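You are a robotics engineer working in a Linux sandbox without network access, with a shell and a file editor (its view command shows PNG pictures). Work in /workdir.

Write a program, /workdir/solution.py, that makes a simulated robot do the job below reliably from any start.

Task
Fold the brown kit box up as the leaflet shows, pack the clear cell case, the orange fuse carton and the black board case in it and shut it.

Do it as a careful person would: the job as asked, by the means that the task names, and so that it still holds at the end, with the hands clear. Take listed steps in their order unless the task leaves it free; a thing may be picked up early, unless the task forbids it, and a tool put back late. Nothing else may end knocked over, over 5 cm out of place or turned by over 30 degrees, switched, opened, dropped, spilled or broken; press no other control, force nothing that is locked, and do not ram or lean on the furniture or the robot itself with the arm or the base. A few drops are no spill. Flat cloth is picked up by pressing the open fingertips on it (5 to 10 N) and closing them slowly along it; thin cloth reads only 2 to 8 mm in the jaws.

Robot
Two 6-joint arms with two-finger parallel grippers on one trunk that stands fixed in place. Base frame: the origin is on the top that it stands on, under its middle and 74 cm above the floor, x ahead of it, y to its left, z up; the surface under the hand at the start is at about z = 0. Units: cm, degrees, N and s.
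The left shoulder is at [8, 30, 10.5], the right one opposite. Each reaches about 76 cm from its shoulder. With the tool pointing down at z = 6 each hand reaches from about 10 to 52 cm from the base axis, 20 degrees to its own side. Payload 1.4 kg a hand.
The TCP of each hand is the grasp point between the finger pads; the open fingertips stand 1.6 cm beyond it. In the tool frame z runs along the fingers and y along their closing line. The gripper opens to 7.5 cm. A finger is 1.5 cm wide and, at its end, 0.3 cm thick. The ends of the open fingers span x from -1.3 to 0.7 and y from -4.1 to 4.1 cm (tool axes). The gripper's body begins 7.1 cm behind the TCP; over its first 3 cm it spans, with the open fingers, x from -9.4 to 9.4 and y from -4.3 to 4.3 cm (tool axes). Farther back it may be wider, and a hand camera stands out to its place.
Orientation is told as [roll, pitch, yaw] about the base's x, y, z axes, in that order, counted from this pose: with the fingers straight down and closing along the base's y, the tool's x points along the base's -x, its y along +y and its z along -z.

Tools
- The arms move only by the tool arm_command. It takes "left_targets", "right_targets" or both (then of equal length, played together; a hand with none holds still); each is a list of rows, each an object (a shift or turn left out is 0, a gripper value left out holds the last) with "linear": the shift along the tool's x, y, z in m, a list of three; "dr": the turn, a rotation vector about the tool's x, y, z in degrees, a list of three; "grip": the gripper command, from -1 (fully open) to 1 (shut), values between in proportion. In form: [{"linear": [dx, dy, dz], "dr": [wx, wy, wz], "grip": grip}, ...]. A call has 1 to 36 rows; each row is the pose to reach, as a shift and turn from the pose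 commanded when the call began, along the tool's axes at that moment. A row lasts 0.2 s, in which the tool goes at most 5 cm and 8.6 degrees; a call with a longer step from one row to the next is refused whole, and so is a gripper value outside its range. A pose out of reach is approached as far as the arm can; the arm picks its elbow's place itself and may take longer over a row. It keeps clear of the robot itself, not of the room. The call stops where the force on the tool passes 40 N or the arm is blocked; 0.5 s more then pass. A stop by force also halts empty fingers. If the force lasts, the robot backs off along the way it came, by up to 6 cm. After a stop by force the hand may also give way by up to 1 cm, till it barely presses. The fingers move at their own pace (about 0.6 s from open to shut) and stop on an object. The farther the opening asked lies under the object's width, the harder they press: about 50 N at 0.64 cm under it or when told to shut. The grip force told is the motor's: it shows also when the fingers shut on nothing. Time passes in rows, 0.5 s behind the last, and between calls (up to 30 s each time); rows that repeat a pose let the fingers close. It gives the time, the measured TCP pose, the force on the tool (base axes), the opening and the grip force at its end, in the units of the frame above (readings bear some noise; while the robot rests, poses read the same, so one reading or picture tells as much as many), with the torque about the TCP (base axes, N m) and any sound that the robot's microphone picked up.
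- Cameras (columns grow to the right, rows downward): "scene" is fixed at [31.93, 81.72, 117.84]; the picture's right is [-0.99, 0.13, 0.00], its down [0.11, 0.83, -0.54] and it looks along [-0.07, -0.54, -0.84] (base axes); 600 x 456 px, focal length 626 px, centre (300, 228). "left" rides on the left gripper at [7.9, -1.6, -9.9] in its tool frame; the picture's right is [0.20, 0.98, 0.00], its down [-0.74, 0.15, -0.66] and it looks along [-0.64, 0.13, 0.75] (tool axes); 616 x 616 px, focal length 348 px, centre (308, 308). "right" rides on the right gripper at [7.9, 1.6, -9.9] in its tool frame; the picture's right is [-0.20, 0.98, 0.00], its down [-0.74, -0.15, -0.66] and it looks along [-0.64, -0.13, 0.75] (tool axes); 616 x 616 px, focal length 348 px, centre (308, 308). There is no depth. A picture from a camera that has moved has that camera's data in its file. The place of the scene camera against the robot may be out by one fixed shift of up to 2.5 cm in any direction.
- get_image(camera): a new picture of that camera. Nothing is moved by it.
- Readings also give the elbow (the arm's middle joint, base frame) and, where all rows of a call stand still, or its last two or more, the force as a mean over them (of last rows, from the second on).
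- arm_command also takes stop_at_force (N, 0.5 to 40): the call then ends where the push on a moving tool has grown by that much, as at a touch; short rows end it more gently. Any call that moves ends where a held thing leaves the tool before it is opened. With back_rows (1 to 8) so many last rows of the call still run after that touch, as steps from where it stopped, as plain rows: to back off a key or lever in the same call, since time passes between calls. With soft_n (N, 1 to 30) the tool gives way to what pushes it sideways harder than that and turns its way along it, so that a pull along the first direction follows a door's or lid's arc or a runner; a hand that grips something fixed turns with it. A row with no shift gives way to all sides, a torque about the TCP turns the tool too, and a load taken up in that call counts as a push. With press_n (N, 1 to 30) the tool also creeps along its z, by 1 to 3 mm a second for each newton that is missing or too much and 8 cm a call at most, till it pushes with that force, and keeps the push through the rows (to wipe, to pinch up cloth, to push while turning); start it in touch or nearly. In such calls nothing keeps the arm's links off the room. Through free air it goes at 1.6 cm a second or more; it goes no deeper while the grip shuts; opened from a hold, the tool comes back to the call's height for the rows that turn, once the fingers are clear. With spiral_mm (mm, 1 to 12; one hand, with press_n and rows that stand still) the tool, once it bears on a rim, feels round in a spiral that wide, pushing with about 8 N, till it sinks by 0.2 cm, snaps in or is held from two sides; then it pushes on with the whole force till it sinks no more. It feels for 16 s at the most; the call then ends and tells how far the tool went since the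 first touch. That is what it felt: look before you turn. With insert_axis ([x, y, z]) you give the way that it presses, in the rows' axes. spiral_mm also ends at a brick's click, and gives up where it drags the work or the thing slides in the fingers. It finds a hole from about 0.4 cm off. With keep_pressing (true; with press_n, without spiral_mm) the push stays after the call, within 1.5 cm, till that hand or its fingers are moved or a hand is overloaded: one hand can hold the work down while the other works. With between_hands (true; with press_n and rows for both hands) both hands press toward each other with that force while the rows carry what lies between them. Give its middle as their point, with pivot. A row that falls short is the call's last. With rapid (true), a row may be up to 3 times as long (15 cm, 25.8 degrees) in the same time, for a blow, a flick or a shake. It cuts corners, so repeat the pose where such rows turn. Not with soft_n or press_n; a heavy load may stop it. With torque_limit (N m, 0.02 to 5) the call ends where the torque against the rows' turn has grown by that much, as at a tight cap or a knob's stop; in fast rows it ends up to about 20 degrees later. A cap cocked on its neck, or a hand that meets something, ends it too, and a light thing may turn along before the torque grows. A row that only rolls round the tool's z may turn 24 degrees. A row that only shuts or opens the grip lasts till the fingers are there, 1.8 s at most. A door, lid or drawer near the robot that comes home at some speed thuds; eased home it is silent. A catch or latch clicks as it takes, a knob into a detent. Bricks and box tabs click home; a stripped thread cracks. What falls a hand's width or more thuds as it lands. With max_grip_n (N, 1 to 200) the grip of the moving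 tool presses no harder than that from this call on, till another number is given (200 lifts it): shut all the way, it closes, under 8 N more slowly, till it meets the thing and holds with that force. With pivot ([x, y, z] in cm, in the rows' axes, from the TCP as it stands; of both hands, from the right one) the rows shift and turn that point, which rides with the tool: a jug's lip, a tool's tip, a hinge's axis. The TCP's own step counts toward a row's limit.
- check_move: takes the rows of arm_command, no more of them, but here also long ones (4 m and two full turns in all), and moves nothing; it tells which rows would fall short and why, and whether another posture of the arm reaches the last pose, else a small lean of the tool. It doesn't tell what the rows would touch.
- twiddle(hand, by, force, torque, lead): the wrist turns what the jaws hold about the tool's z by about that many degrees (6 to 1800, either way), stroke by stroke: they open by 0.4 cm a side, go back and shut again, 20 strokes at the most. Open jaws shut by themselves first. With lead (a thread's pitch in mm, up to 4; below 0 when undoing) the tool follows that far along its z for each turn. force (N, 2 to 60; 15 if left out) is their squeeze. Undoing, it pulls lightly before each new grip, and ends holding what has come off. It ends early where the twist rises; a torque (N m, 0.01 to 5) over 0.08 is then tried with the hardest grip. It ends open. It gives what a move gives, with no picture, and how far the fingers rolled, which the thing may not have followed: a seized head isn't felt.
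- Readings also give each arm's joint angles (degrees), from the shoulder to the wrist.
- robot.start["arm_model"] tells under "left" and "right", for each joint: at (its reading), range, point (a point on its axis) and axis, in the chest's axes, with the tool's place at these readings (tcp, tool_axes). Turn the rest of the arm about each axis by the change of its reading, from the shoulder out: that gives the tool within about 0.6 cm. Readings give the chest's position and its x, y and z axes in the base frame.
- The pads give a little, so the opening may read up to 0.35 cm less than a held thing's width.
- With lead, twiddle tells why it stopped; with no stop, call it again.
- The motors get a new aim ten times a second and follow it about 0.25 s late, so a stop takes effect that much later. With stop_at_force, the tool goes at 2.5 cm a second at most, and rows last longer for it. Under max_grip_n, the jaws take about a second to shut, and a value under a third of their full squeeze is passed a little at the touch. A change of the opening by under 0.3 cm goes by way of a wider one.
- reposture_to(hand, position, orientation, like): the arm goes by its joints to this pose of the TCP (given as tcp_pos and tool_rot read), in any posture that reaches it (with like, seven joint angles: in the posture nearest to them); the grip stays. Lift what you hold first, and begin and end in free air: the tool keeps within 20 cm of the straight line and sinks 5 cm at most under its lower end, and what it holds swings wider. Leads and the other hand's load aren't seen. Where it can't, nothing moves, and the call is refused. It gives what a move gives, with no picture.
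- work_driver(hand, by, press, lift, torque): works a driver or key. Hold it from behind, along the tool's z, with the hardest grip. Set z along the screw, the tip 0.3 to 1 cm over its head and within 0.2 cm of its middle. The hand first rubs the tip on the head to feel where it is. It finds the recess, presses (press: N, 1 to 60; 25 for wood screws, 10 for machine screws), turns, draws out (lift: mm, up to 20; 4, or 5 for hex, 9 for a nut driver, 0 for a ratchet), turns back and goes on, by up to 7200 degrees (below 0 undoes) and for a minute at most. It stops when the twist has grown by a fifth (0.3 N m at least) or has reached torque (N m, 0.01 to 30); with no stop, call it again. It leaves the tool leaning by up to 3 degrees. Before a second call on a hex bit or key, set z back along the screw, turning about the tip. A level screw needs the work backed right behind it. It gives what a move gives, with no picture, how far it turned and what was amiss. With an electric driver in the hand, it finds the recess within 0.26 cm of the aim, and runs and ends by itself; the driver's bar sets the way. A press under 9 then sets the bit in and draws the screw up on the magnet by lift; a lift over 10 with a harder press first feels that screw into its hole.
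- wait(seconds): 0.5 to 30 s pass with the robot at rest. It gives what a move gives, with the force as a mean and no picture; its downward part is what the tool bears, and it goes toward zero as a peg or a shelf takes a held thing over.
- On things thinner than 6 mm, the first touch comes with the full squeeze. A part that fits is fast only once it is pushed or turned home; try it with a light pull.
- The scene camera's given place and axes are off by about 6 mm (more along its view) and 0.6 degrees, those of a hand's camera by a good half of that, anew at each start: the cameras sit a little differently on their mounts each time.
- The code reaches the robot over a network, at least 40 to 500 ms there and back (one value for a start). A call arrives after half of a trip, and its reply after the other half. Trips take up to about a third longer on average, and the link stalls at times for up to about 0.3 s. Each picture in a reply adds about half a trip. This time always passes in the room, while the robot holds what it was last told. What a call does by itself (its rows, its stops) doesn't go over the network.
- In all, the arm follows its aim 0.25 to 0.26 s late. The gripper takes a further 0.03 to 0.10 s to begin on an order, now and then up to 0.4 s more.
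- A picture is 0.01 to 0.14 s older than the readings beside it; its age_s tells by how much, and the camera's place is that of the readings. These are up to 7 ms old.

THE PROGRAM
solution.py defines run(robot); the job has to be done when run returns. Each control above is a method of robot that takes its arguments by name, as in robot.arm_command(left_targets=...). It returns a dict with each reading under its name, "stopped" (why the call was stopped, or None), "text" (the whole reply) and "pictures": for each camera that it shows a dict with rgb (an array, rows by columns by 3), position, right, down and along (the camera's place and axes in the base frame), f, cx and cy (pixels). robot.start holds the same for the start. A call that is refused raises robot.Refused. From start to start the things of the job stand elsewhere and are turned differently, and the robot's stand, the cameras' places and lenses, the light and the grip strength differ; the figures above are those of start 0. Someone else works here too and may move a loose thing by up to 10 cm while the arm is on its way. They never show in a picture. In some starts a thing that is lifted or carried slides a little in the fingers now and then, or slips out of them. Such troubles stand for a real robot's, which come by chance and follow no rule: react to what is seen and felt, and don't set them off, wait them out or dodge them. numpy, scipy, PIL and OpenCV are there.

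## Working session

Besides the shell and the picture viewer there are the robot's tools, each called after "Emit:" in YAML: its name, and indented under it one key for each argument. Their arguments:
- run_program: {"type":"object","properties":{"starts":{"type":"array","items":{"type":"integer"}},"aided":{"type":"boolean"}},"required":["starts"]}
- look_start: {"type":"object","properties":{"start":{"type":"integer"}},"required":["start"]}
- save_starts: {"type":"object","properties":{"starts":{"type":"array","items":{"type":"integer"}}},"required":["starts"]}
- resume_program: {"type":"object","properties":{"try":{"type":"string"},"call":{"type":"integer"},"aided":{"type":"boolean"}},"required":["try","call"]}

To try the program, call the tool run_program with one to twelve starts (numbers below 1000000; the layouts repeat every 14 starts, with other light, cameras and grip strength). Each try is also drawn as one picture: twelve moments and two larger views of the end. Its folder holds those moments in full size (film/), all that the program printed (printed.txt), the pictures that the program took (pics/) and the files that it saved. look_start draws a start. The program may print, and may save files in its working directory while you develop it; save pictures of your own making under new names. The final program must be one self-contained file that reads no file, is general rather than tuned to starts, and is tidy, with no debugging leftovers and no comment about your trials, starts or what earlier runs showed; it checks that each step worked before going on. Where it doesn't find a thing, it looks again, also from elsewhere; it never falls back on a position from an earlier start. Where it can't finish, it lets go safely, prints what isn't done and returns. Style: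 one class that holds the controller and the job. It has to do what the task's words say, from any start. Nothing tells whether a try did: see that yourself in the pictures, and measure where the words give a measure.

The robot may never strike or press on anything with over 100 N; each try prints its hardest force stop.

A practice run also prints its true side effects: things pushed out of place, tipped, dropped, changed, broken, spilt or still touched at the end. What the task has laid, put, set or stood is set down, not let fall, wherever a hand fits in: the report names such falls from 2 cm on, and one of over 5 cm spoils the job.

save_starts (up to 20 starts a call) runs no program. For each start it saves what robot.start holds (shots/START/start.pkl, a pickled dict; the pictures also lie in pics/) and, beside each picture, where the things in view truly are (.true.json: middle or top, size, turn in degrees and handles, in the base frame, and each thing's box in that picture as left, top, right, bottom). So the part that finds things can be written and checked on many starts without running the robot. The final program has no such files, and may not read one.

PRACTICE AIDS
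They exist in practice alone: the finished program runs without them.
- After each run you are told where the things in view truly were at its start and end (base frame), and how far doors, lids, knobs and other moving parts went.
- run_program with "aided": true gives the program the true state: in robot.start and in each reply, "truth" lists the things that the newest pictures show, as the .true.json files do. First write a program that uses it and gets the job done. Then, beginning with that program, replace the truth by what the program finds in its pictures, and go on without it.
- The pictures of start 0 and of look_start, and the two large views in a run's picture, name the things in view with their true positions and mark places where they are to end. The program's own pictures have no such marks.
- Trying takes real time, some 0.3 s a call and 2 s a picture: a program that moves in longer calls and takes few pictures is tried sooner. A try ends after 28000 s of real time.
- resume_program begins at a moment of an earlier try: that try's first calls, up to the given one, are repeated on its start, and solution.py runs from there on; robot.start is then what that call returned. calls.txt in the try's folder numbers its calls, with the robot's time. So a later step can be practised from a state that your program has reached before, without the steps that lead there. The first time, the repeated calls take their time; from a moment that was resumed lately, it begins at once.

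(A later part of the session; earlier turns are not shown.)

```bash
cd /workdir; cat src/30_eyes.py src/40_shift.py
```

```text
    # ------------------------------------------------------------ looking
    def eye(self, view, state=None):
        """The true place of a picture's camera."""
        state = self.state if state is None else state
        errors, shake = state[SLOTS[view.camera]], state[SLOTS['shake']]
        origin, axes = view.mount.origin + errors[-3:], spin(errors[-6:-3]) @ view.mount.axes
        if view.camera in HANDS:
            tcp, R = self.tool(view.camera, view.q, errors)
            origin, axes = tcp + R @ origin, R @ axes
        return Eye(origin + shake[3:], spin(shake[:3]) @ axes, view.mount.lens)

    def eye_rates(self, view):
        """How the camera turns and shifts with each value of the state."""
        eye, rates, steps = self.eye(view), np.zeros((6, len(self.state))), np.eye(len(self.state)) * .01
        rates[:, SLOTS['shake']] = np.eye(6)
        for k in np.arange(len(self.state))[SLOTS[view.camera]]:
            moved = self.eye(view, self.state + steps[k])
            rates[:, k] = np.r_[spin_of(moved.axes @ eye.axes.T), moved.origin - eye.origin] / .01
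        return rates

    def believe(self, state, doubt):
        """Takes over a corrected state."""
        self.state[:], self.doubt = state, doubt
        self.state[SLOTS['shake']] = self.doubt[SLOTS['shake']] = self.doubt[:, SLOTS['shake']] = 0
        self.doubt = loosened(self.doubt, SLOTS['shake'], UNSURE[SLOTS['shake']])
        for hand, aim in self.aim.items():
            self.aim[hand] = self.way_at(hand, self.wanted[hand], aim.width)._replace(force=aim.force, finger=aim.finger)

    def snap(self, camera, picture=None):
        """Takes a picture and sorts its pixels."""
        if picture is None:
            if camera in HANDS:
                self.pause(.5)
            picture = self.robot.get_image(camera=camera)['pictures'][camera]
        mount = Eye(vec(*picture['position']), np.array([picture[axis] for axis in ('right', 'down', 'along')]).T,
                    vec(picture['f'], picture['cx'] - .5, picture['cy'] - .5))
        view = View(camera, None, mount, colours_of(np.asarray(picture['rgb'])), None)
        if camera in HANDS:
            q = self.read_angles(camera)
            tcp, R = (field[5] for field in links(camera, q))
            view = view._replace(q=q, mount=Eye(R.T @ (mount.origin - tcp), R.T @ mount.axes, mount.lens))
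            self.see_fingertips(view)
        shown = self.robot_in(view) == 0
        tints = self.tints.setdefault(camera, [])
        tints.append(table_colour(view.colours[shown]))
        tint, count = tints[-1]
        if count < 20000:
            tint = max(tints, key=lambda known: known[1])[0]
        colours = view.colours - tint.astype(np.float32)
        return view._replace(colours=colours, sorts=sorts_of(colours) * shown)

    def on_tool(self, view):
        errors = self.errors[view.camera]
        return view.mount._replace(origin=view.mount.origin + errors[-3:], axes=spin(errors[-6:-3]) @ view.mount.axes)

    def see_fingertips(self, view):
        """Corrects a hand camera's place on its tool by where it sees the fingertips."""
        width, mount = self.readings[view.camera + '_gripper_width'], self.on_tool(view)
        for finger in (1, -1) * (width > 3):
            corner, pixel = fingertip(view, finger, width)
            if pixel is not None:
                shifts, rates = pixel_rates(mount, np.array([corner] * 2), np.eye(2)), np.zeros((2, len(self.state)))
                rates[:, SLOTS[view.camera]][:, -6:] = -np.c_[turn_rates(shifts, corner, mount.origin), shifts]
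                miss = pixel - project(self.on_tool(view), corner)[0]
                if miss @ np.linalg.solve(rates @ self.doubt @ rates.T + 4 * np.eye(2), miss) < 12:
                    change, doubt = corrected(self.doubt, rates, miss, np.full(2, 2.))
                    self.believe(self.state + change, doubt)

    def robot_in(self, view):
        """Marks the pixels that the robot may hide."""
        eye, image, spheres = self.eye(view), np.zeros(view.colours.shape[:2], np.uint8), [TRUNK]
        for hand in HANDS:
            width = self.readings[hand + '_gripper_width']
            arm = np.c_[balls(hand, self.read_angles(hand) + self.errors[hand][:6], width), BALLS[:, 4] * .9]
            spheres.append(arm[:6] if hand == view.camera else arm)
            if hand == view.camera:
                cover(image, self.on_tool(view), [PALM] + [(FINGER + width / 2 * Y) * vec(1, s, 1) for s in (1, -1)])
        spheres = np.vstack(spheres)
        for pixel, depth, radius in zip(*project(eye, spheres[:, :3]), spheres[:, 3]):
            if depth > 1.5 * radius:
                cv2.circle(image, tuple(map(int, pixel)), int(radius * eye.lens[0] / depth), 1, -1)
        return image

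    # ------------------------------------------------------------ the box in a picture
    def outline_rates(self, eye, eye_rates, outline, pose, folds):
        """How the points of an outline go outward with each value of the state."""
        shifts = pixel_rates(eye, outline.points, outline.normals)
        rates = -np.c_[turn_rates(shifts, outline.points, eye.origin), shifts] @ eye_rates
        rates[:, SLOTS['pose']] = np.c_[shifts[:, :2], turn_rates(shifts, outline.points, frame_of(pose)[1])[:, 2]]
        frames = panel_frames(pose, folds)
        for k, name in enumerate(CREASES):
            (R, t), panel = frames[name], PANELS[name]
            turns = turn_rates(shifts, outline.points, R @ panel.hinge + t) @ R @ np.cross(panel.outward, Z)
            rates[:, SLOTS['folds'].start + k] = turns * np.isin(outline.panels, CARRIED[name])
        return rates

    def fit_box(self, view, start, doubt):
        """Draws the box's outline on to the edges in a picture, and with it all else that is unsure."""
        eye_rates, change, after, reach = self.eye_rates(view), 0 * start, doubt, 70
        for _ in range(9):
            eye, box = self.eye(view, start + change), box_in(start + change)
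            outline = outline_of(eye, view.sorts.shape, *box)
            if len(outline.points) < 8:
                return Fit(start, doubt, 0, 0)
            rates = self.outline_rates(eye, eye_rates, outline, *box)
            noises = np.hypot(.6, .06 * eye.lens[0] / outline.depths)
            limits = np.minimum(3 * np.sqrt(np.sum(rates @ doubt * rates, 1)), reach) + 2 * noises + 1
            offsets = edge_offsets(view, outline, int(limits.max())) - .2 - .04 * eye.lens[0] / outline.depths
            near = np.abs(offsets) < limits
            rates, noises, misses = rates[near], noises[near], offsets[near] + rates[near] @ change
            for _ in range(4):
                scale = np.maximum(noises, limits[near] / 6)
                spreads = scale * np.hypot(1, (misses - rates @ change) / scale / 1.5) * np.sqrt(1 + len(misses) / 25)
                change, after = corrected(doubt, rates, misses, spreads)
            if reach < 1:
                break
            reach = min(reach, limits.max()) * .55 - 1
        margin = outline.normals * (3 + .15 * eye.lens[0] / outline.depths)[:, None]
        inside, outside = (pick(view.sorts, outline.pixels + s * margin) for s in (-1, 1))
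        return Fit(start + change, after, np.sum((inside == BROWN) & (outside == TABLE)),
                   np.sum((inside == outside) & np.isin(inside, (BROWN, TABLE))))

    def search_box(self, view, middle, spans):
        """Fits of the box at the likeliest poses within some spans round a pose of its middle."""
        eye, points = self.eye(view), box_points((-5, 0, 0), self.folds)[::3]
        image = cv2.blur(evidence(view, BROWN), (5, 5))
        doubt, fits = loosened(self.doubt, SLOTS['pose'], LOOSE), []
        for pose in matches([(eye, image)], points, np.ones(len(points)), middle, spans, (1.5, 1.5, 7.5), 4):
            start = self.state.copy()
            start[SLOTS['pose']] = pose - 5 * heading(pose[2])
            fits.append(self.fit_box(view, start, doubt))
        return fits

    def see_box(self, view):
        """Corrects the box's place by a picture, and searches for it if it has been moved; tells whether it was seen."""
        fit = self.fit_box(view, self.state.copy(), loosened(self.doubt, SLOTS['pose'], vec(.1, .1, .2)))
        if fit.wrong > .2 * fit.right + 3:
            fits = [self.fit_box(view, self.state.copy(), loosened(self.doubt, SLOTS['pose'], LOOSE))]
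            if fits[0].wrong > .2 * fits[0].right + 3:
                fits += self.search_box(view, self.pose + 5 * heading(self.pose[2]), (12, 12, 45))
            moved = max(fits, key=lambda f: f.right - f.wrong)
            if moved.right - moved.wrong > fit.right - fit.wrong + 15:
                fit = moved
        seen = fit.right >= 15 and fit.wrong < .5 * fit.right
        if seen:
            self.believe(fit.state, fit.doubt)
        return seen

    def discover_box(self, view):
        """Searches a whole picture for the box; tells whether it was found."""
        brown = cv2.blur((self.on_ground(view) == BROWN).astype(np.float32), (22, 22)) * (GROUND[..., 0] < 48)
        fit = max(self.search_box(view, GROUND.reshape(-1, 3)[brown.argmax()], (10.5, 10.5, 180)), key=lambda f: f.right - f.wrong)
        found = fit.right >= 50 and fit.wrong < .15 * fit.right
        if found:
            self.believe(fit.state, fit.doubt)
        return found

    def on_ground(self, view, solids=()):
        """The sorts of a picture's pixels, laid out on the table's plane, but for what some solids hide."""
        eye = self.eye(view)
        pixels, depths = project(eye, GROUND)
        sorts = view.sorts * (1 - cover(np.zeros_like(view.sorts), eye, solids))
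        return pick(sorts, pixels) * (depths > 4) * (np.linalg.norm(GROUND - eye.origin, axis=-1) < 2.8 * eye.origin[2])

    # ------------------------------------------------------------ the table and what stands on it
    def remember(self, view):
        """Keeps a picture for the map of the table, with the box's card counted as table."""
        near = cv2.dilate(cover(np.zeros_like(view.sorts), self.eye(view), slabs(self.pose, self.folds)), np.ones((21, 21)))
        self.views.append(view._replace(colours=None, sorts=np.where(near & (view.sorts == BROWN), TABLE, view.sorts)))

    def find_leaflet(self):
        """The pose of the leaflet's foot, or None."""
        points, weights = leaflet_marks()
        sights = [(self.eye(view), evidence(view, [PAPER, BROWN]) + (view.sorts == BROWN)) for view in self.views]

        def votes(pose):
            R, t = frame_of(pose)
            return np.clip(sum(pick(image, project(eye, points @ R.T + t)[0]) for eye, image in sights), -2, 2) * weights

        poses = matches(sights, points[::3], weights[::3], (46, 0, -90), (20, 40, 64), (2, 2.5, 8), 8)
        pose = max((climb(lambda p: np.minimum(votes(p), 4 * votes(p)).sum(), pose, vec(1.5, 1.5, 4), 4) for pose in poses),
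                   key=lambda found: found[0])[1]
        return pose if min(np.mean(votes(pose)[weights == s] > 0) for s in (1, -1)) > .35 else None

    def map_table(self):
        """Finds the table, the leaflet, the wall behind it and whatever else stands along that wall."""
        pose = self.find_leaflet()
        if pose is None:
            return False
        R, foot = frame_of(pose)
        solid = np.array(list(product((-.55, .55), (-.05, 1.05), (0, 1.05)))) * LEAFLET @ R.T + foot
        seen = np.array([self.on_ground(view, [solid]) for view in self.views])
        parts = ndimage.label(ndimage.binary_opening((seen == TABLE).any(0), iterations=2))[0]
        free = (parts > 0) & (np.bincount(parts.ravel())[parts] > 200) & ((GROUND - foot) @ R[:, 1] < LEAFLET[1] + 6)
        taken = (seen != HIDDEN).any(0) & ~free
        inside = cv2.fillConvexPoly(np.zeros(free.shape, np.uint8), cv2.convexHull(cv2.findNonZero(free.astype(np.uint8))), 1)
        self.table = ndimage.distance_transform_edt(inside) - ndimage.distance_transform_edt(1 - inside)
        edge = GROUND[free & (self.table < 3) & ndimage.binary_dilation(taken)]

        def straight(yaw):
            return sum(np.sum(np.histogram(edge @ heading(a), np.arange(-120, 120, 1.5))[0] ** 2) for a in (yaw, yaw + 90))

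        yaw = max(pose[2] + np.arange(-14, 15), key=straight)
        along, back = heading(yaw), heading(yaw + 90)
        depth = max(np.percentile((GROUND[free] - foot) @ back, 99.8), LEAFLET[1])
        self.blocks = [block(foot + R[:, 1] * LEAFLET[1] / 2, pose[2], LEAFLET, LEAFLET_SLOPE),
                       block(foot + back * (depth + 50), yaw, (300, 100, 100))]
        spots = np.arange(-60., 61)
        taken = np.mean([self.cell(taken, foot + spots[:, None] * along + d * back) for d in range(3, 11)], 0) > .6
        for run in ndimage.find_objects(ndimage.label(ndimage.binary_opening(taken, iterations=4))[0]):
            self.blocks.append(block(foot + spots[run].mean() * along + 8 * back, yaw, (np.ptp(spots[run]) + 2, 22, 13)))
        return True

    @staticmethod
    def cell(grid, points):
        """The values of a map of the table at some points."""
        return pick(grid, (points - GROUND[0, 0])[..., 1::-1])

    def see_item(self, name, view, floor=0.):
        """The pose of a thing in a picture and the share of it that shows there; a share of 0 where it doesn't."""
        item, eye, best = ITEMS[name], self.eye(view), (0., None)
        solid = np.array(list(product((-.5, .5), (-.5, .5), (0, 1)))) * item.seen + floor * Z
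        weights, own = evidence(view, item.sort, .4), view.sorts == item.sort
        weights[(view.sorts == BROWN) & ndimage.binary_dilation(own, iterations=3)] = .4
        parts, count = ndimage.label(cv2.morphologyEx(own.astype(np.uint8), cv2.MORPH_CLOSE, np.ones((5, 5))))
        sizes = np.bincount(parts[own], minlength=count + 1)
        for part in np.argsort(-sizes)[:4]:
            if not part or sizes[part] < 25:
                continue
            middle = np.argwhere(parts == part).mean(0)[::-1]
            place = cast(eye, middle[None], solid[-1, 2])[0]
            scale = eye.lens[0] / project(eye, place)[1]
            if sizes[part] < 4 * scale ** 2 or self.cell(self.table, place) < 1 or self.table_room(
                    np.zeros((1, 3)), place[None] * vec(1, 1, 0), []) < -1:
                continue
            low, high = np.maximum(middle - 8 * scale, 0).astype(int), (middle + 8 * scale).astype(int)
            window, near = np.s_[low[1]:high[1], low[0]:high[0]], eye._replace(lens=eye.lens - np.r_[0, low])

            def covered(pose):
                R, t = frame_of(pose)
                return cover(np.zeros(weights[window].shape, np.uint8), near, [solid @ R.T + t])

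            def score(pose):
                return np.vdot(covered(pose), weights[window])

            start = max((vec(place[0], place[1], yaw) for yaw in range(0, 180, 15)), key=score)
            total, pose = climb(score, start, vec(.8, .8, 8), 5)
            R, t = frame_of(pose)
            area = cv2.contourArea(cv2.convexHull(project(eye, solid @ R.T + t)[0].astype(np.float32)))
            best = max(best, (total / area / item.share, pose), key=lambda b: b[0])
        return best

    # ------------------------------------------------------------ moving the box and the things about
    def table_room(self, shape, poses, points):
        """Least gap, at each pose, between a thing's points and the trunk, the arms' bases, fixed things and points."""
        world = shape @ inverse(about(Z, poses[:, 2])) + (poses * vec(1, 1, 0))[:, None]
        gap = np.hypot(world[..., 0], world[..., 1]) - 5.5
        bases = np.hypot(world[..., 0] - 6, np.maximum(np.abs(np.abs(world[..., 1]) - 30) - 6, 0)) - 4.5
        gap = np.where(shape[:, 2] > .8, np.minimum(gap, bases), gap)
        for normals, offsets in self.blocks:
            gap = np.minimum(gap, (world @ normals.T - offsets).max(-1))
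        gap = gap.min(1)
        if len(points):
            gap = np.minimum(gap, gaps(world, np.zeros(len(shape)), points, np.zeros(len(points))) - .7)
        return gap

    def box_route(self, goal):
        """Poses that take the box to a goal with as much room as can be had on a short way."""
        shape, start = box_points((0, 0, 0), self.folds)[::2], self.pose
        things = self.obstacles('box') * vec(1, 1, 0)
        ends = self.table_room(shape, np.array([start, goal]), things)
        turn, best = wrap(goal[2] - start[2]), (-np.inf, None)
        for attempt in range(300):
            end = vec(goal[0], goal[1], start[2] + turn - (360 * np.sign(turn) if abs(turn) > 130 and attempt % 2 else 0))
            stops = [start + (end - start) * self.random.random() + self.random.normal(size=3) * vec(6, 6, 15)
                     for _ in range(0 if attempt < 2 else 1 + attempt % 3 // 2)]
            poses = glide([start, *sorted(stops, key=lambda p: abs(p[2] - start[2])), end], 5)
            gone = np.arange(len(poses))
            needed = np.minimum(2.5, np.minimum(ends[0] + .2 * gone, ends[1] + .2 * gone[::-1]))
            score = 25 * min((self.table_room(shape, poses[::2], things) - needed[::2]).min(), 0) - len(poses)
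            if score > best[0]:
                best = score, poses
            if attempt == 1 and best[0] == -len(best[1]):
                break
        return best[1]

    def box_grips(self):
        """Ways to take hold of the box: a standing side between the jaws, or else two fingertips on flat card."""
        standing = [SIDE[hand] for hand in HANDS if self.folds.get(hand + ' side', 0) > 55]
        if standing:
            return [Way(vec(0, 9.3 * side, 1.7), about(Y, lean) @ tool_axes(-Z, closing * Y), 3.5)
                    for side in standing for closing in (1, -1) for lean in (0, 20, -20, 35, -35)]
        places = [(vec(x, y, CARD), X) for x, y in ((0, 11), (0, -11), (17, 10.2), (17, -10.2))]
        places += [(vec(x, 0, CARD), Y) for x in (-12.7, -8.3, 8.3, 23.5)]
        if self.folds.get('back', 0) + self.folds.get('lid', 0) > 4:
            places = [(place, line) for place, line in places if place[0] < 6]
        return [Way(place, about(line, lean) @ tool_axes(-Z, closing * line), OPEN, -9 * Z)
                for place, line in places for closing in (1, -1) for lean in (0, 20, -20)]

    def shift_box(self, goal):
        """Slides the box over the table to a pose, taking hold as often as it needs."""
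        for _ in range(12):
            if np.linalg.norm((self.pose - goal)[:2]) < 1.2 and abs(wrap(self.pose[2] - goal[2])) < 3.5:
                return
            poses, best = self.box_route(goal), (0, None, None, None)
            for hand in HANDS:
                for grip in self.box_grips():
                    room = self.rate(hand, riding(grip, poses))[0]
                    room[0] = min(room[0], self.rate(hand, riding(grip._replace(tip=grip.tip + 5 * Z), poses[:1]))[0][0])
                    count = np.argmin(np.r_[room, 0] > .7)
                    sure = 1 if grip.tip[1] else .5
                    score = sure * count + min(room[:count].min(), 3) / 2 - 10 * (1 + grip.axes[2, 2]) if count > 1 else 0
                    if score > best[0]:
                        best = score, hand, grip, poses[:count]
            if best[1] is None:
                raise Trouble('no hand can move the box')
            self.slide(*best[1:])
        raise Trouble('the box does not get to its place')

    def slide(self, hand, grip, poses):
        pinch = not grip.force.any()
        above = grip._replace(tip=grip.tip + 5 * Z, force=0 * Z)
        self.clear_away(OTHER[hand])
        self.travel(hand, placed([above], self.pose)[0])
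        if not self.box_is_there(hand):
            return
        held = grip._replace(width=0.) if pinch else grip
        self.work({hand: [grip._replace(force=0 * Z), held, held]}, 1.5, max_grip_n=30)
        poses, lead = poses - poses[0] + self.pose, np.zeros(3)
        for part in [poses[k:k + 4] for k in range(1, len(poses), 4)] + [poses[-1:]] * (0 if pinch else 2):
            if not self.move({hand: [placed([held], pose + lead)[0] for pose in part]}, 1.5):
                break
            self.pose = pose_held(self.here(hand), grip)
            lead = np.clip(lead + .8 * wrap(part[-1] - self.pose), -vec(4, 4, 12), vec(4, 4, 12))
        self.work({hand: [held, grip._replace(force=0 * Z), grip._replace(force=0 * Z), above]})
        self.find_box(hand)

    def item_grips(self, name, pose, points):
        """The room that each hand, way of closing and lean has for taking a thing at a pose."""
        size = ITEMS[name].size
        grips = [Way(Z * max(.9, size[2] - 1.6), about(Y, lean) @ tool_axes(-Z, closing * Y), size[1] + 1)
                 for closing in (1, -1) for lean in (-26, -13, 0, 13, 26)]
        rows = stacked(placed(grips + [grip._replace(tip=grip.tip + 5.5 * Z) for grip in grips], pose))
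        return grips, np.array([self.rate(hand, rows, points)[0].reshape(2, -1).min(0) for hand in HANDS])

    def carry_plan(self, name, goal):
        """The hand, the grip, and the poses and heights on the way that take a thing to a goal, or None."""
        start, points = self.items[name], self.obstacles(name)
        tall, shape = points[points[:, 2] > 4.6], item_points(name, (0, 0, 0)) + 4 * Z
        grips, at_start = self.item_grips(name, start, tall)
        choices = []
        for turn in wrap(goal[2] - start[2]) + vec(0, 180, -180):
            end = vec(goal[0], goal[1], start[2] + turn)
            rooms = np.minimum(at_start, self.item_grips(name, end, tall)[1])
            choices += [(min(rooms[h, k], 2) + 6 * (-1 - grips[k].axes[2, 2]) - abs(turn) / 300, HANDS[h], grips[k], end)
                        for h, k in np.argwhere(rooms > .6)]
        choices.sort(key=lambda choice: -choice[0])
        for attempt in range(120 * bool(choices)):
            _, hand, grip, end = choices[attempt % min(len(choices), 6)]
            stops = round_the_base(hand, start, end) + self.random.normal(size=3) * (attempt // 6) * vec(.5, .5, 1.5)
            poses = glide([start, *stops, end], 0, 2, 8)
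            heights = np.interp(self.table_room(shape * vec(1, 1, 0), poses, points * vec(1, 1, 0)), (3, 7), (5, 2))
            rows = riding(grip, poses)
            if self.table_room(shape, poses, tall).min() > .8 and \
                    self.rate(hand, rows._replace(tip=rows.tip + heights[:, None] * Z), tall)[0].min() > .5:
                return hand, grip, poses, heights
        return None

    def carry(self, name, goal, floor=0., spread_=3.):
        """Picks a thing up and sets it down at a goal; tells whether it was still in the jaws there."""
        plan = self.carry_plan(name, goal)
        if plan is None:
            raise Trouble(f'no hand can carry the {name}')
        hand, grip, poses, heights = plan

        def at(pose, height, width):
            return placed([grip._replace(tip=grip.tip + height * Z, width=width)], pose)[0]

        self.clear_away(OTHER[hand])
        self.travel(hand, at(poses[0], 5.5, OPEN))
        self.move({hand: [at(poses[0], 1, OPEN), at(poses[0], .4, OPEN), at(poses[0], 0, OPEN)]})
        self.move({hand: [at(poses[0], 0, 0)] * 2}, max_grip_n=25)
        self.move({hand: [at(pose, height, 0) for pose, height in zip(poses, heights)] + [at(poses[-1], floor + 1, 0)] * 2}, 2.5)
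        self.move({hand: [at(poses[-1], floor, 0)]}, .3)
        width = ITEMS[name].size[1] + spread_
        self.move({hand: [at(poses[-1], floor, width)] * 2 + [at(poses[-1], 5.5, width)]})
        self.items[name] = poses[-1]

    def clear_away(self, hand):
        if np.abs(self.wanted[hand] - PARKED).max() > 5:
            self.park(hand)
```

```bash
cd /workdir; cat dev/tail.py dev/dry.py; for f in exp/e9* exp/e10* exp/e11* exp/e15*; do echo "## $f"; cat $f; done
```

```text
import pickle, time, os
DRY=os.getcwd()=='/tmp/dry'
np.set_printoptions(precision=1,suppress=True,linewidth=170)
TN={'left side':'left side','right side':'right side','front wall':'front','wall top':'rim','inner wall':'inner','back wall':'back','lid':'lid','lid flap':'flap','left lid wing':'left wing','right lid wing':'right wing',**{f'{a} {b} ear':f'{a} {b} ear' for a in HANDS for b in ('front','back')}}
def short(n): return ''.join(w[0] for w in n.split()).upper() if ' ' in n else n
class Spy:
    def __init__(s,r,g): s.r=r; s.g=g; s.start=r.start; s.Refused=r.Refused; s.n=0; s.truth={}; s.note(r.start)
    def note(s,o):
        s.time=o.get('time_s',getattr(s,'time',0))
        for t in o.get('truth') or []: s.truth[t['name']]=t
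    def __getattr__(s,k):
        def f(**kw):
            s.n+=1; o=getattr(s.r,k)(**kw); s.note(o)
            if k in('arm_command','wait','reposture_to'):
                extra=[l for l in o['text'].split('\n') if l and not l.startswith(('time_s','left_','right_','chest','left joints allow','right joints allow'))]
                if extra or o['stopped']: s.g.log('    !',o['stopped'],[e[:200] for e in extra])
            return o
        return f
class Dev(BoxPacker):
    def __init__(s,robot):
        s.strict=True; s.logf=open('log.txt','w'); super().__init__(Spy(robot,s))
    def log(s,*a): print(f'#{s.robot.n} t{s.robot.time:.0f}',*a,file=s.logf,flush=True)
    def send(s,paths,**kw):
        ok=super().send(paths,**kw)
        if not ok and s.strict: s.log('FAILED',{h:(p[0][0],p[0][-1]) for h,p in paths.items()},s.tl()); s.st('after',*paths); raise Trouble('move failed')
        return ok
    def lag(s,h,push):
        b,c=super().lag(h,push)
        if DRY: return -SLACK,c
        if s.__dict__.get('chatty'): s.st(f'  f{np.linalg.norm(s.aim[h].force):.1f} lag{b:.1f}',h)
        return b,c
    def cal9(s):
        for h in HANDS:
            x=pickle.load(open(f'/workdir/dev/cal9_{h}.pkl','rb'))['x']; e=s.errors[h]
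            e[:6]=x[:6]; e[6:12]=x[12:18]; e[12:15]=x[30:33]; e[15:18]=x[33:36]/5; e[18:21]=x[24:27]; s.aim[h]=s.here(h)
    def tfolds(s): return {TN[n[14:]]:t['now'] for n,t in s.robot.truth.items() if 'now' in t and n[14:] in TN}
    def tpose(s):
        t=s.robot.truth['brown kit box']; return vec(t['centre'][0],t['centre'][1],wrap(t['yaw']+90))
    def cheat(s,pic=True):
        if pic: s.robot.get_image(camera='scene')
        s.pose=s.tpose(); s.folds=s.tfolds()
    def tl(s):
        t=s.robot.truth.get('brown kit box')
        if not t: return ''
        return s.changed()+f" box{s.tpose()}"+(f" tilt{t['tilt']} z{t['centre'][2]}" if t['tilt'] or t['centre'][2]>.25 else '')
    def changed(s):
        now=s.tfolds(); old=s.__dict__.setdefault('seen',{}); out=[]
            if abs(v-old.get(k,0))>1.5: out.append(f'{short(k)}={v:.0f}'); old[k]=v
        return ' '.join(out)
    def st(s,tag,*hands):
        R,t=frame_of(s.pose); out=[]
        for h in hands:
            w=s.here(h); out.append(f"{h[0]} {R.T@(w.tip-t)} e{R.T@(w.tip-s.aim[h].tip)} F{(R.T@vec(*s.readings[h+'_ft_force'])).round(0)} w{w.width:.1f}")
        s.log(tag,*out,'|',s.tl())
    def shot(s,c,name):
        P=s.robot.get_image(camera=c)['pictures'][c]; cv2.imwrite(name+'.png',P['rgb'][::-1,::-1,::-1] if c!='scene' else P['rgb'][...,::-1])
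    # stand-ins for the eyes
    def cheat_all(s):
        s.cheat(); T=s.robot.truth
        s.items={n:vec(*T[n]['centre'][:2],T[n]['yaw']+90) for n in ITEMS if n in T}
        s.blocks=[block(T[n]['centre'],T[n]['yaw'],T[n]['size'],sl) for n,sl in (('leaflet',22),('parts bin',0)) if n in T]
    def box_is_there(s,hand): return True
    def find_box(s,hand):
        want=s.pose
        if not DRY: s.cheat(False)
        s.log('found',hand,'wanted',want,'is',s.pose)
    def slide(s,hand,grip,poses):
        s.log('slide',hand,grip.tip,grip.axes[:,2],len(poses)); super().slide(hand,grip,poses)
    def begin(s):
        s.cal9(); s.cheat_all()
        for h in HANDS:
            if np.abs(s.wanted[h]-PARKED).max()>6 and s.robot.time>5:
                w=s.aim[h]; s.wanted[h]=s.angles(h,vec(w.tip[0],w.tip[1],max(w.tip[2],7)),w.axes)[0]; s.settle(h)
        for h in HANDS:
            if np.abs(s.wanted[h]-PARKED).max()>6: s.rise(h,10 if s.robot.time<5 else 6.5); s.park(h)
            s.settle(h)
    def go(s,step):
        O=s.options(step)
        if s.best_plan(s.pose,O)[0]>.7: return
        p=s.station(O); s.log('STATION',step,p); s.shift_box(p)
    def take(s,step,press=True):
        room,hand,stages,s.holds=s.best_plan(s.pose,s.options(step)); hold=s.holds[0]
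        w=next(iter(stages.values()))[0]; s.log('PLAN',step,round(room,1),hand,w.tip,w.finger,'hold',hold.tip,hold.axes[:,2])
        o=OTHER[hand]; s.clear_away(hand); s.hold=hold
        if press:
            up=hold._replace(tip=hold.tip+HOVER,force=0*Z); s.travel(o,placed([up],s.pose)[0])
            s.work({o:[up._replace(tip=hold.tip+Z),hold._replace(force=0*Z),hold]},1.2); s.st('hold',o)
            s.travel(hand,placed([w],s.pose)[0])
        return hand,o,stages
    def see(s,tag,*h):
        if not DRY: s.robot.get_image(camera='scene')
        s.st(tag,*h)
    def slipped(s,h):
        f=s.aim[h].force*vec(1,1,0); return not DRY and (s.here(h).tip-s.aim[h].tip)@unit(f)>2.2
    def lift(s,h,S,gain):
        s.work({h:S['down']},1.5); s.work({h:S['bite']},.5); s.st('bite',h); base=s.here(h).tip[2]; more=0; last=-9
        H=np.array([w.tip[2] for w in S['lift']])
        for k in range(8):
            if s.slipped(h): return False
            up=s.here(h).tip[2]-base if not DRY else k*.4
            if up>gain*H[-1]: return True
            more+=1.2*(up<last+.2); last=up
            w=S['lift'][min(np.searchsorted(H,up+.45),len(H)-1)]
            s.work({h:[w._replace(force=w.force+more*Z)]},.25); s.st(f'lift {more:.1f}',h)
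        return False
    def prise(s,h,S):
        bent=False
        for k in range(5):
            ok=s.lift(h,S,.55 if bent else .65)
            if ok and bent: return
            if ok: bent=True; s.see('top',h); s.pause(2.5)
            s.work({h:S['let go'][(0 if ok else 1):]},1.5); s.see('let go',h)
        raise Trouble('prise')
    def done(s,hand,**folds):
        s.rise(OTHER[hand],6.5); s.park(hand); s.park(OTHER[hand])
        if DRY: s.folds.update(folds)
        else: s.cheat()
        s.log('DONE',s.tl())
    def crease(s,h,S,t,most=14):
        o=OTHER[h]
        s.follow(h,S['sweep'],most); s.st('sweep',h); s.pause(t/2); s.st('held',h); s.pause(t/2); s.st('held',h); s.work({h:S['back']},1); s.st('back',h)
    def tip(s,end,angle,t):
        room,h,S,need=s.tip_plan(s.pose,s.folds,end,angle); s.log('TIP',round(room,1),h,S['down'][1].tip,S['down'][1].axes[:,2])
        s.park(OTHER[h],need); s.travel(h,placed(S['down'],s.pose)[0]); s.work({h:S['down'][1:]}); s.work({h:S['tip'][:1]*2},max_grip_n=200); s.st('pinch',h)
        s.work({h:S['tip']}); s.st('tipped',h); s.pause(t); s.work({h:S['tip'][::-1]}); s.st('down',h); s.work({h:S['down'][::-1]}); 
        if not DRY: s.cheat()
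        s.log('DONE',s.tl())
def guarded(f):
    def run(robot):
        try: f(robot)
        except Trouble as e: print('TROUBLE',e); open('log.txt','a').write(f'TROUBLE {e}\n')
    return run
def ramp(g,step):
    h,o,S=g.take(step,False); H=g.hold; up=H._replace(tip=H.tip+HOVER+2.5*Z,force=0*Z)
    g.travel(o,placed([up],g.pose)[0]); g.work({o:[up._replace(tip=H.tip+HOVER)]})
    g.travel(h,placed(S['under'],g.pose)[0]); g.work({h:S['under'][1:]},1.2)
    g.see('under',h)
    g.work({o:[H._replace(force=0*Z),H]},.8); g.see('pressed',h,o)
    g.follow(h,S['sweep'][:4],9); g.see('half',h); g.follow(h,S['sweep'][4:],16,1.,.7,3); g.see('swept',h); g.pause(6 if 'wing' in step else 4); g.work({h:S['back']},1); g.st('back',h)
    g.done(h,**{step:75 if step=='flap' else 91})
def lid_up(g):
    h,o,S=g.take('back'); g.work({h:S['under'][1:]}); g.work({h:S['raise'][:4]},1.2); g.see('raise',h); g.work({h:S['raise'][4:]},1.2); g.see('raised',h,o); g.pause(5)
    g.work({h:S['back']},1.5); g.done(h,back=47)
def pack(g):
    for n,it in ITEMS.items():
        if 'board' in n: g.carry(n,vec(31,-38,-15))
        R,t=frame_of(g.pose); g.carry(n,vec(*(R@vec(0,it.slot,0)+t)[:2],g.pose[2]),.3,.8); g.see('packed '+n)
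        if not DRY: T=g.robot.truth[n]; g.log('   at',R.T@(vec(*T['centre'])-t),wrap(T['yaw']+90-g.pose[2]))
    for h in HANDS: g.clear_away(h)
    g.items={}
def shut(g):
    h,o,S=g.take('shut'); g.work({h:S['behind'][1:]}); g.work({h:S['draw']},1.); g.see('drawn',h,o)
    H,B=g.holds; g.work({o:[H._replace(force=0*Z),H._replace(force=0*Z,tip=H.tip+2*Z-H.axes[:,2]),H._replace(force=0*Z,tip=H.tip+3*Z-2*H.axes[:,2]-3.5*X)]})
    g.see('left',h); g.folds.update(back=90,lid=41); g.park(o); g.follow(h,S['swing'],8,1.5,.5,3); g.chatty=False; g.see('swung',h); g.folds.update(lid=64)
    if not DRY and g.tfolds()['lid']+g.tfolds()['back']<142: raise Trouble('lid blocked')
    free=B._replace(force=0*Z); up=free._replace(tip=B.tip+HOVER+X); g.travel(o,placed([up],g.pose)[0]); g.work({o:[free._replace(tip=B.tip+X),free]},.6); g.st('stopper',o)
    g.work({h:S['cradle']},.4); g.see('cradle',h)
    for k,w in enumerate(S['fold']+S['tuck']+S['press']):
        g.work({h:[w],o:[B if k<5 else free]},.4); g.see(f'tuck {k}',h,o)
        if k in (1,4,6,8): g.shot(h,f'tuck{k}')
    g.work({o:[up]}); g.pause(5); g.rise(h,9); g.shot(h,'shut'); g.st('off',h); g.pause(10); g.park(h); g.park(o); g.see('end')
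"""dry run of solution.py on a purely kinematic stand-in: python3 dev/dry.py START"""
import sys,os,pickle,json,glob,runpy,numpy as np
from scipy.spatial.transform import Rotation as Rot
D=np.diag([-1.,1,-1])
class Fake:
    class Refused(Exception): pass
    def __init__(s,k):
        s.start=pickle.load(open(f'/workdir/shots/{k}/start.pkl','rb')); s.o={k:v for k,v in s.start.items()}
        T={}
        for f in glob.glob(f'/workdir/shots/{k}/pics/*.true.json'):
            J=json.load(open(f))
            for t in (J if isinstance(J,list) else J['things']): T[t['name']]=t
        s.start['truth']=s.o['truth']=list(T.values()); s.o['stopped']=None; s.o['text']=''; s.dry=True
    def arm_command(s,**kw):
        for h in ('left','right'):
            rows=kw.get(h+'_targets')
            if not rows: continue
            assert len(rows)<=36
            p=np.array(s.o[h+'_tcp_pos']); R=Rot.from_euler('xyz',s.o[h+'_tool_rot'],degrees=True).as_matrix()@D
            L=np.array([[0,0,0]]+[r['linear'] for r in rows])*100; assert np.linalg.norm(np.diff(L,axis=0),axis=1).max()<5,'step'
            A=Rot.from_rotvec([[0,0,0]]+[r['dr'] for r in rows],degrees=True); assert (A[:-1].inv()*A[1:]).magnitude().max()<np.radians(8.6),'turn'
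            s.o[h+'_tcp_pos']=list(p+R@L[-1]); s.o[h+'_tool_rot']=list(Rot.from_matrix(R@A[-1].as_matrix()@D).as_euler('xyz',degrees=True))
            s.o[h+'_gripper_width']=(1-rows[-1]['grip'])*3.75; n=len(rows)
        s.o['time_s']+=.2*n+.5
        return dict(s.o)
    def reposture_to(s,hand,position,orientation,like=None): s.o[hand+'_tcp_pos']=position; s.o[hand+'_tool_rot']=orientation; return dict(s.o)
    def wait(s,seconds): s.o['time_s']+=seconds; return dict(s.o)
    def get_image(s,camera): return dict(s.o)
    def check_move(s,**kw): return dict(s.o)
os.makedirs('/tmp/dry',exist_ok=True); os.chdir('/tmp/dry')
runpy.run_path('/workdir/solution.py')['run'](Fake(int(sys.argv[1])))
## exp/e9.py
@guarded
def run(robot):
    g=Dev(robot); g.begin()
    if DRY: g.pose=vec(23.7,12.5,168); g.folds={'left side':82,'right side':80}; g.items={}
    for step in ('left side','right side'):
        O=g.options; g.options=lambda s:[({'on':[st['sweep'][0]._replace(force=0*Z,tip=st['sweep'][0].tip+4*Z),st['sweep'][0]._replace(force=0*Z,tip=st['sweep'][0].tip+.5*Z)],'sweep':[w._replace(force=w.force*min(1,.05+k*k/16)) for k,w in enumerate(st['sweep'][1:])],'back':st['back']},hold) for st,hold in O(s)]
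        h,o,S=g.take(step); g.options=O; g.work({h:S['on']}); g.chatty=step=='left side'; g.crease(h,S,7); g.done(h,**{step:90})
        if g.folds[step]<86: raise Trouble('side')
    def ear(step):
        h,o,S=g.take(step); g.work({h:S['down']}); g.work({h:S['sweep']},.6); g.st('sweep',h); g.pause(5); g.work({h:S['back']},1); g.done(h,**{step:90})
        if g.folds[step]<70: raise Trouble('ear')
    g.shift_box(vec(24,12,140))
    ear('left back ear'); ear('left front ear')
    g.shift_box(vec(21,15,90))
    ear('right back ear'); ear('right front ear')
    g.shift_box(vec(21,4,90))
    g.tip(-1,28,3)
    for h in HANDS: g.clear_away(h)
    g.log('TIPPED')
    h,o,S=g.take('front'); g.strict=False
    g.work({h:S['under']+S['raise']},1.)
    g.work({h:S['pinch']},max_grip_n=30)
    g.work({h:S['bend']},.7); g.st('bend',h); g.pause(2)
    g.work({h:S['behind']}); g.st('behind',h)
    for w in S['roll']: g.work({h:[w]},.7); g.st('roll',h)
    g.chatty=True; g.follow(h,S['tuck']+S['home'],17,.6)
    g.pause(2); g.st('home',h)
    g.work({h:S['off'][:1]*2}); g.st('open',h); g.pause(2); g.st('open',h)
## exp/e10.py
@guarded
def run(robot):
    g=Dev(robot); g.begin()
    if DRY: g.pose=vec(21.1,15,91); g.folds={'left side':83,'right side':89,'left front ear':90,'left back ear':90}; g.items={}
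    def ear(step):
        h,o,S=g.take(step); g.work({h:S['down']}); g.work({h:S['sweep'][:4]},.6); g.st('sweep',h); g.work({h:S['sweep'][4:]},.6); g.st('sweep',h); g.pause(5); g.work({h:S['back']},1); g.st('back',h)
        if 'front' in step: g.work({h:S['square']},1); g.st('square',h)
        g.done(h,**{step:90})
        if g.folds[step]<70: raise Trouble('ear')
    g.shift_box(vec(21,9,90)); ear('right back ear')
    g.shift_box(vec(24,14,125)); ear('right front ear')
    g.shift_box(vec(21,4,90))
    g.tip(-1,28,3)
    for h in HANDS: g.clear_away(h)
    g.log('TIPPED')
    h,o,S=g.take('front'); g.strict=False
    g.work({h:S['under']+S['raise']},1.)
    g.work({h:S['pinch']},max_grip_n=30)
    g.work({h:S['bend']},.7); g.st('bend',h); g.pause(2)
    g.work({h:S['behind']}); g.st('behind',h)
    for w in S['roll']: g.work({h:[w]},.7); g.st('roll',h)
    g.chatty=True; g.follow(h,S['tuck']+S['home'],17,.6)
    g.pause(2); g.st('home',h)
    g.work({h:S['off'][:1]*2}); g.st('open',h); g.pause(2); g.st('open',h)
## exp/e11.py
@guarded
def run(robot):
    g=Dev(robot); g.begin()
    if DRY: g.pose=vec(21.3,4,89); g.folds={'left side':90,'right side':90,'front':12,**{f'{a} {b} ear':90 for a in HANDS for b in ('front','back')}}; g.items={}
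    h,o,S=g.take('front'); g.strict=False
    g.work({h:S['under']+S['raise']},1.)
    g.work({h:S['pinch']},max_grip_n=30)
    g.work({h:S['bend']},.7); g.pause(2)
    g.work({h:S['behind']})
    g.work({h:S['roll']},.7); g.st('roll',h)
    g.follow(h,S['tuck']+S['home'][:1],12,.6); g.st('tucked',h)
    f=S['home'][0].finger; y=S['home'][0].tip[1]
    def P(x,z,fx,fz,w=4.,tilt=7): return pad(vec(x,y,z),-X,f,tilt,w,vec(fx,0,fz))
    def T(tag):
        g.st(tag,h)
        if DRY: return
        R,t=frame_of(g.tpose()); I=g.robot.truth['brown kit box inner wall']; F=g.tfolds()
        g.log('     ',[F[k] for k in('front','rim','inner')],[(R.T@(vec(*p)-t)).round(2).tolist() for p in (I['pivot'],I['handles'][0])])
    T('start')
    g.pause(2)
    g.work({h:[P(-4.6,1.2,-7,0,2.4,4)]*2},.5); T('near')
    g.work({h:[P(-5.5,1.2,0,0,1.1,0)._replace(width=0.)]*4},.5,max_grip_n=200); T('grip')
    g.work({h:[P(-5.5,1.2,0,0,1.1,-6)._replace(width=0.)]*2},.5); T('grip -6'); g.pause(3); T('waited')
    for a in (0,7,14,20,26):
        g.work({h:[P(-5.5,1.1,0,-5,1.1+.03*a,a)._replace(width=0.)]*2},.5); T(f'roll {a}'); g.log('   tilt',np.degrees(np.arcsin(g.here(h).axes[:,2]@heading(g.pose[2]))))
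    g.pause(3); T('waited')
    g.work({h:[P(-5.,1.2,0,0,3,10)]*3},.5); T('open'); g.pause(2); T('open')
## exp/e15.py
@guarded
def run(robot):
    g=Dev(robot); g.begin()
    if DRY: g.pose=vec(21.3,4,89); g.folds={'left side':90,'right side':90,'front':90,'rim':85,'inner':95,**{f'{a} {b} ear':90 for a in HANDS for b in ('front','back')}}; g.items={}
    g.tip(1,35,4)
    if DRY: g.folds['back']=15
    for step in ('left wing','right wing','flap'):
        g.go(step); g.see('at'); g.cheat(False) if not DRY else 0
        ramp(g,step)
        if not DRY and 'wing' in step and g.folds[step]<84: ramp(g,step)
        if not DRY and 'wing' in step and g.folds[step]<84: raise Trouble('wing')
    g.go('back'); g.see('at'); g.cheat(False) if not DRY else 0
    lid_up(g)
    g.shift_box(vec(24,-6,55)); g.see('at'); g.cheat(False) if not DRY else 0
    g.log('PACK')
    if DRY: g.items={n:p for n,p in zip(ITEMS,(vec(21.6,-48.1,120),vec(31.6,-42.1,-90),vec(10.8,-47.2,128)))}
    pack(g); g.cheat() if not DRY else 0
    g.go('shut'); g.see('at'); g.cheat(False) if not DRY else 0
    g.strict=False; shut(g)
```

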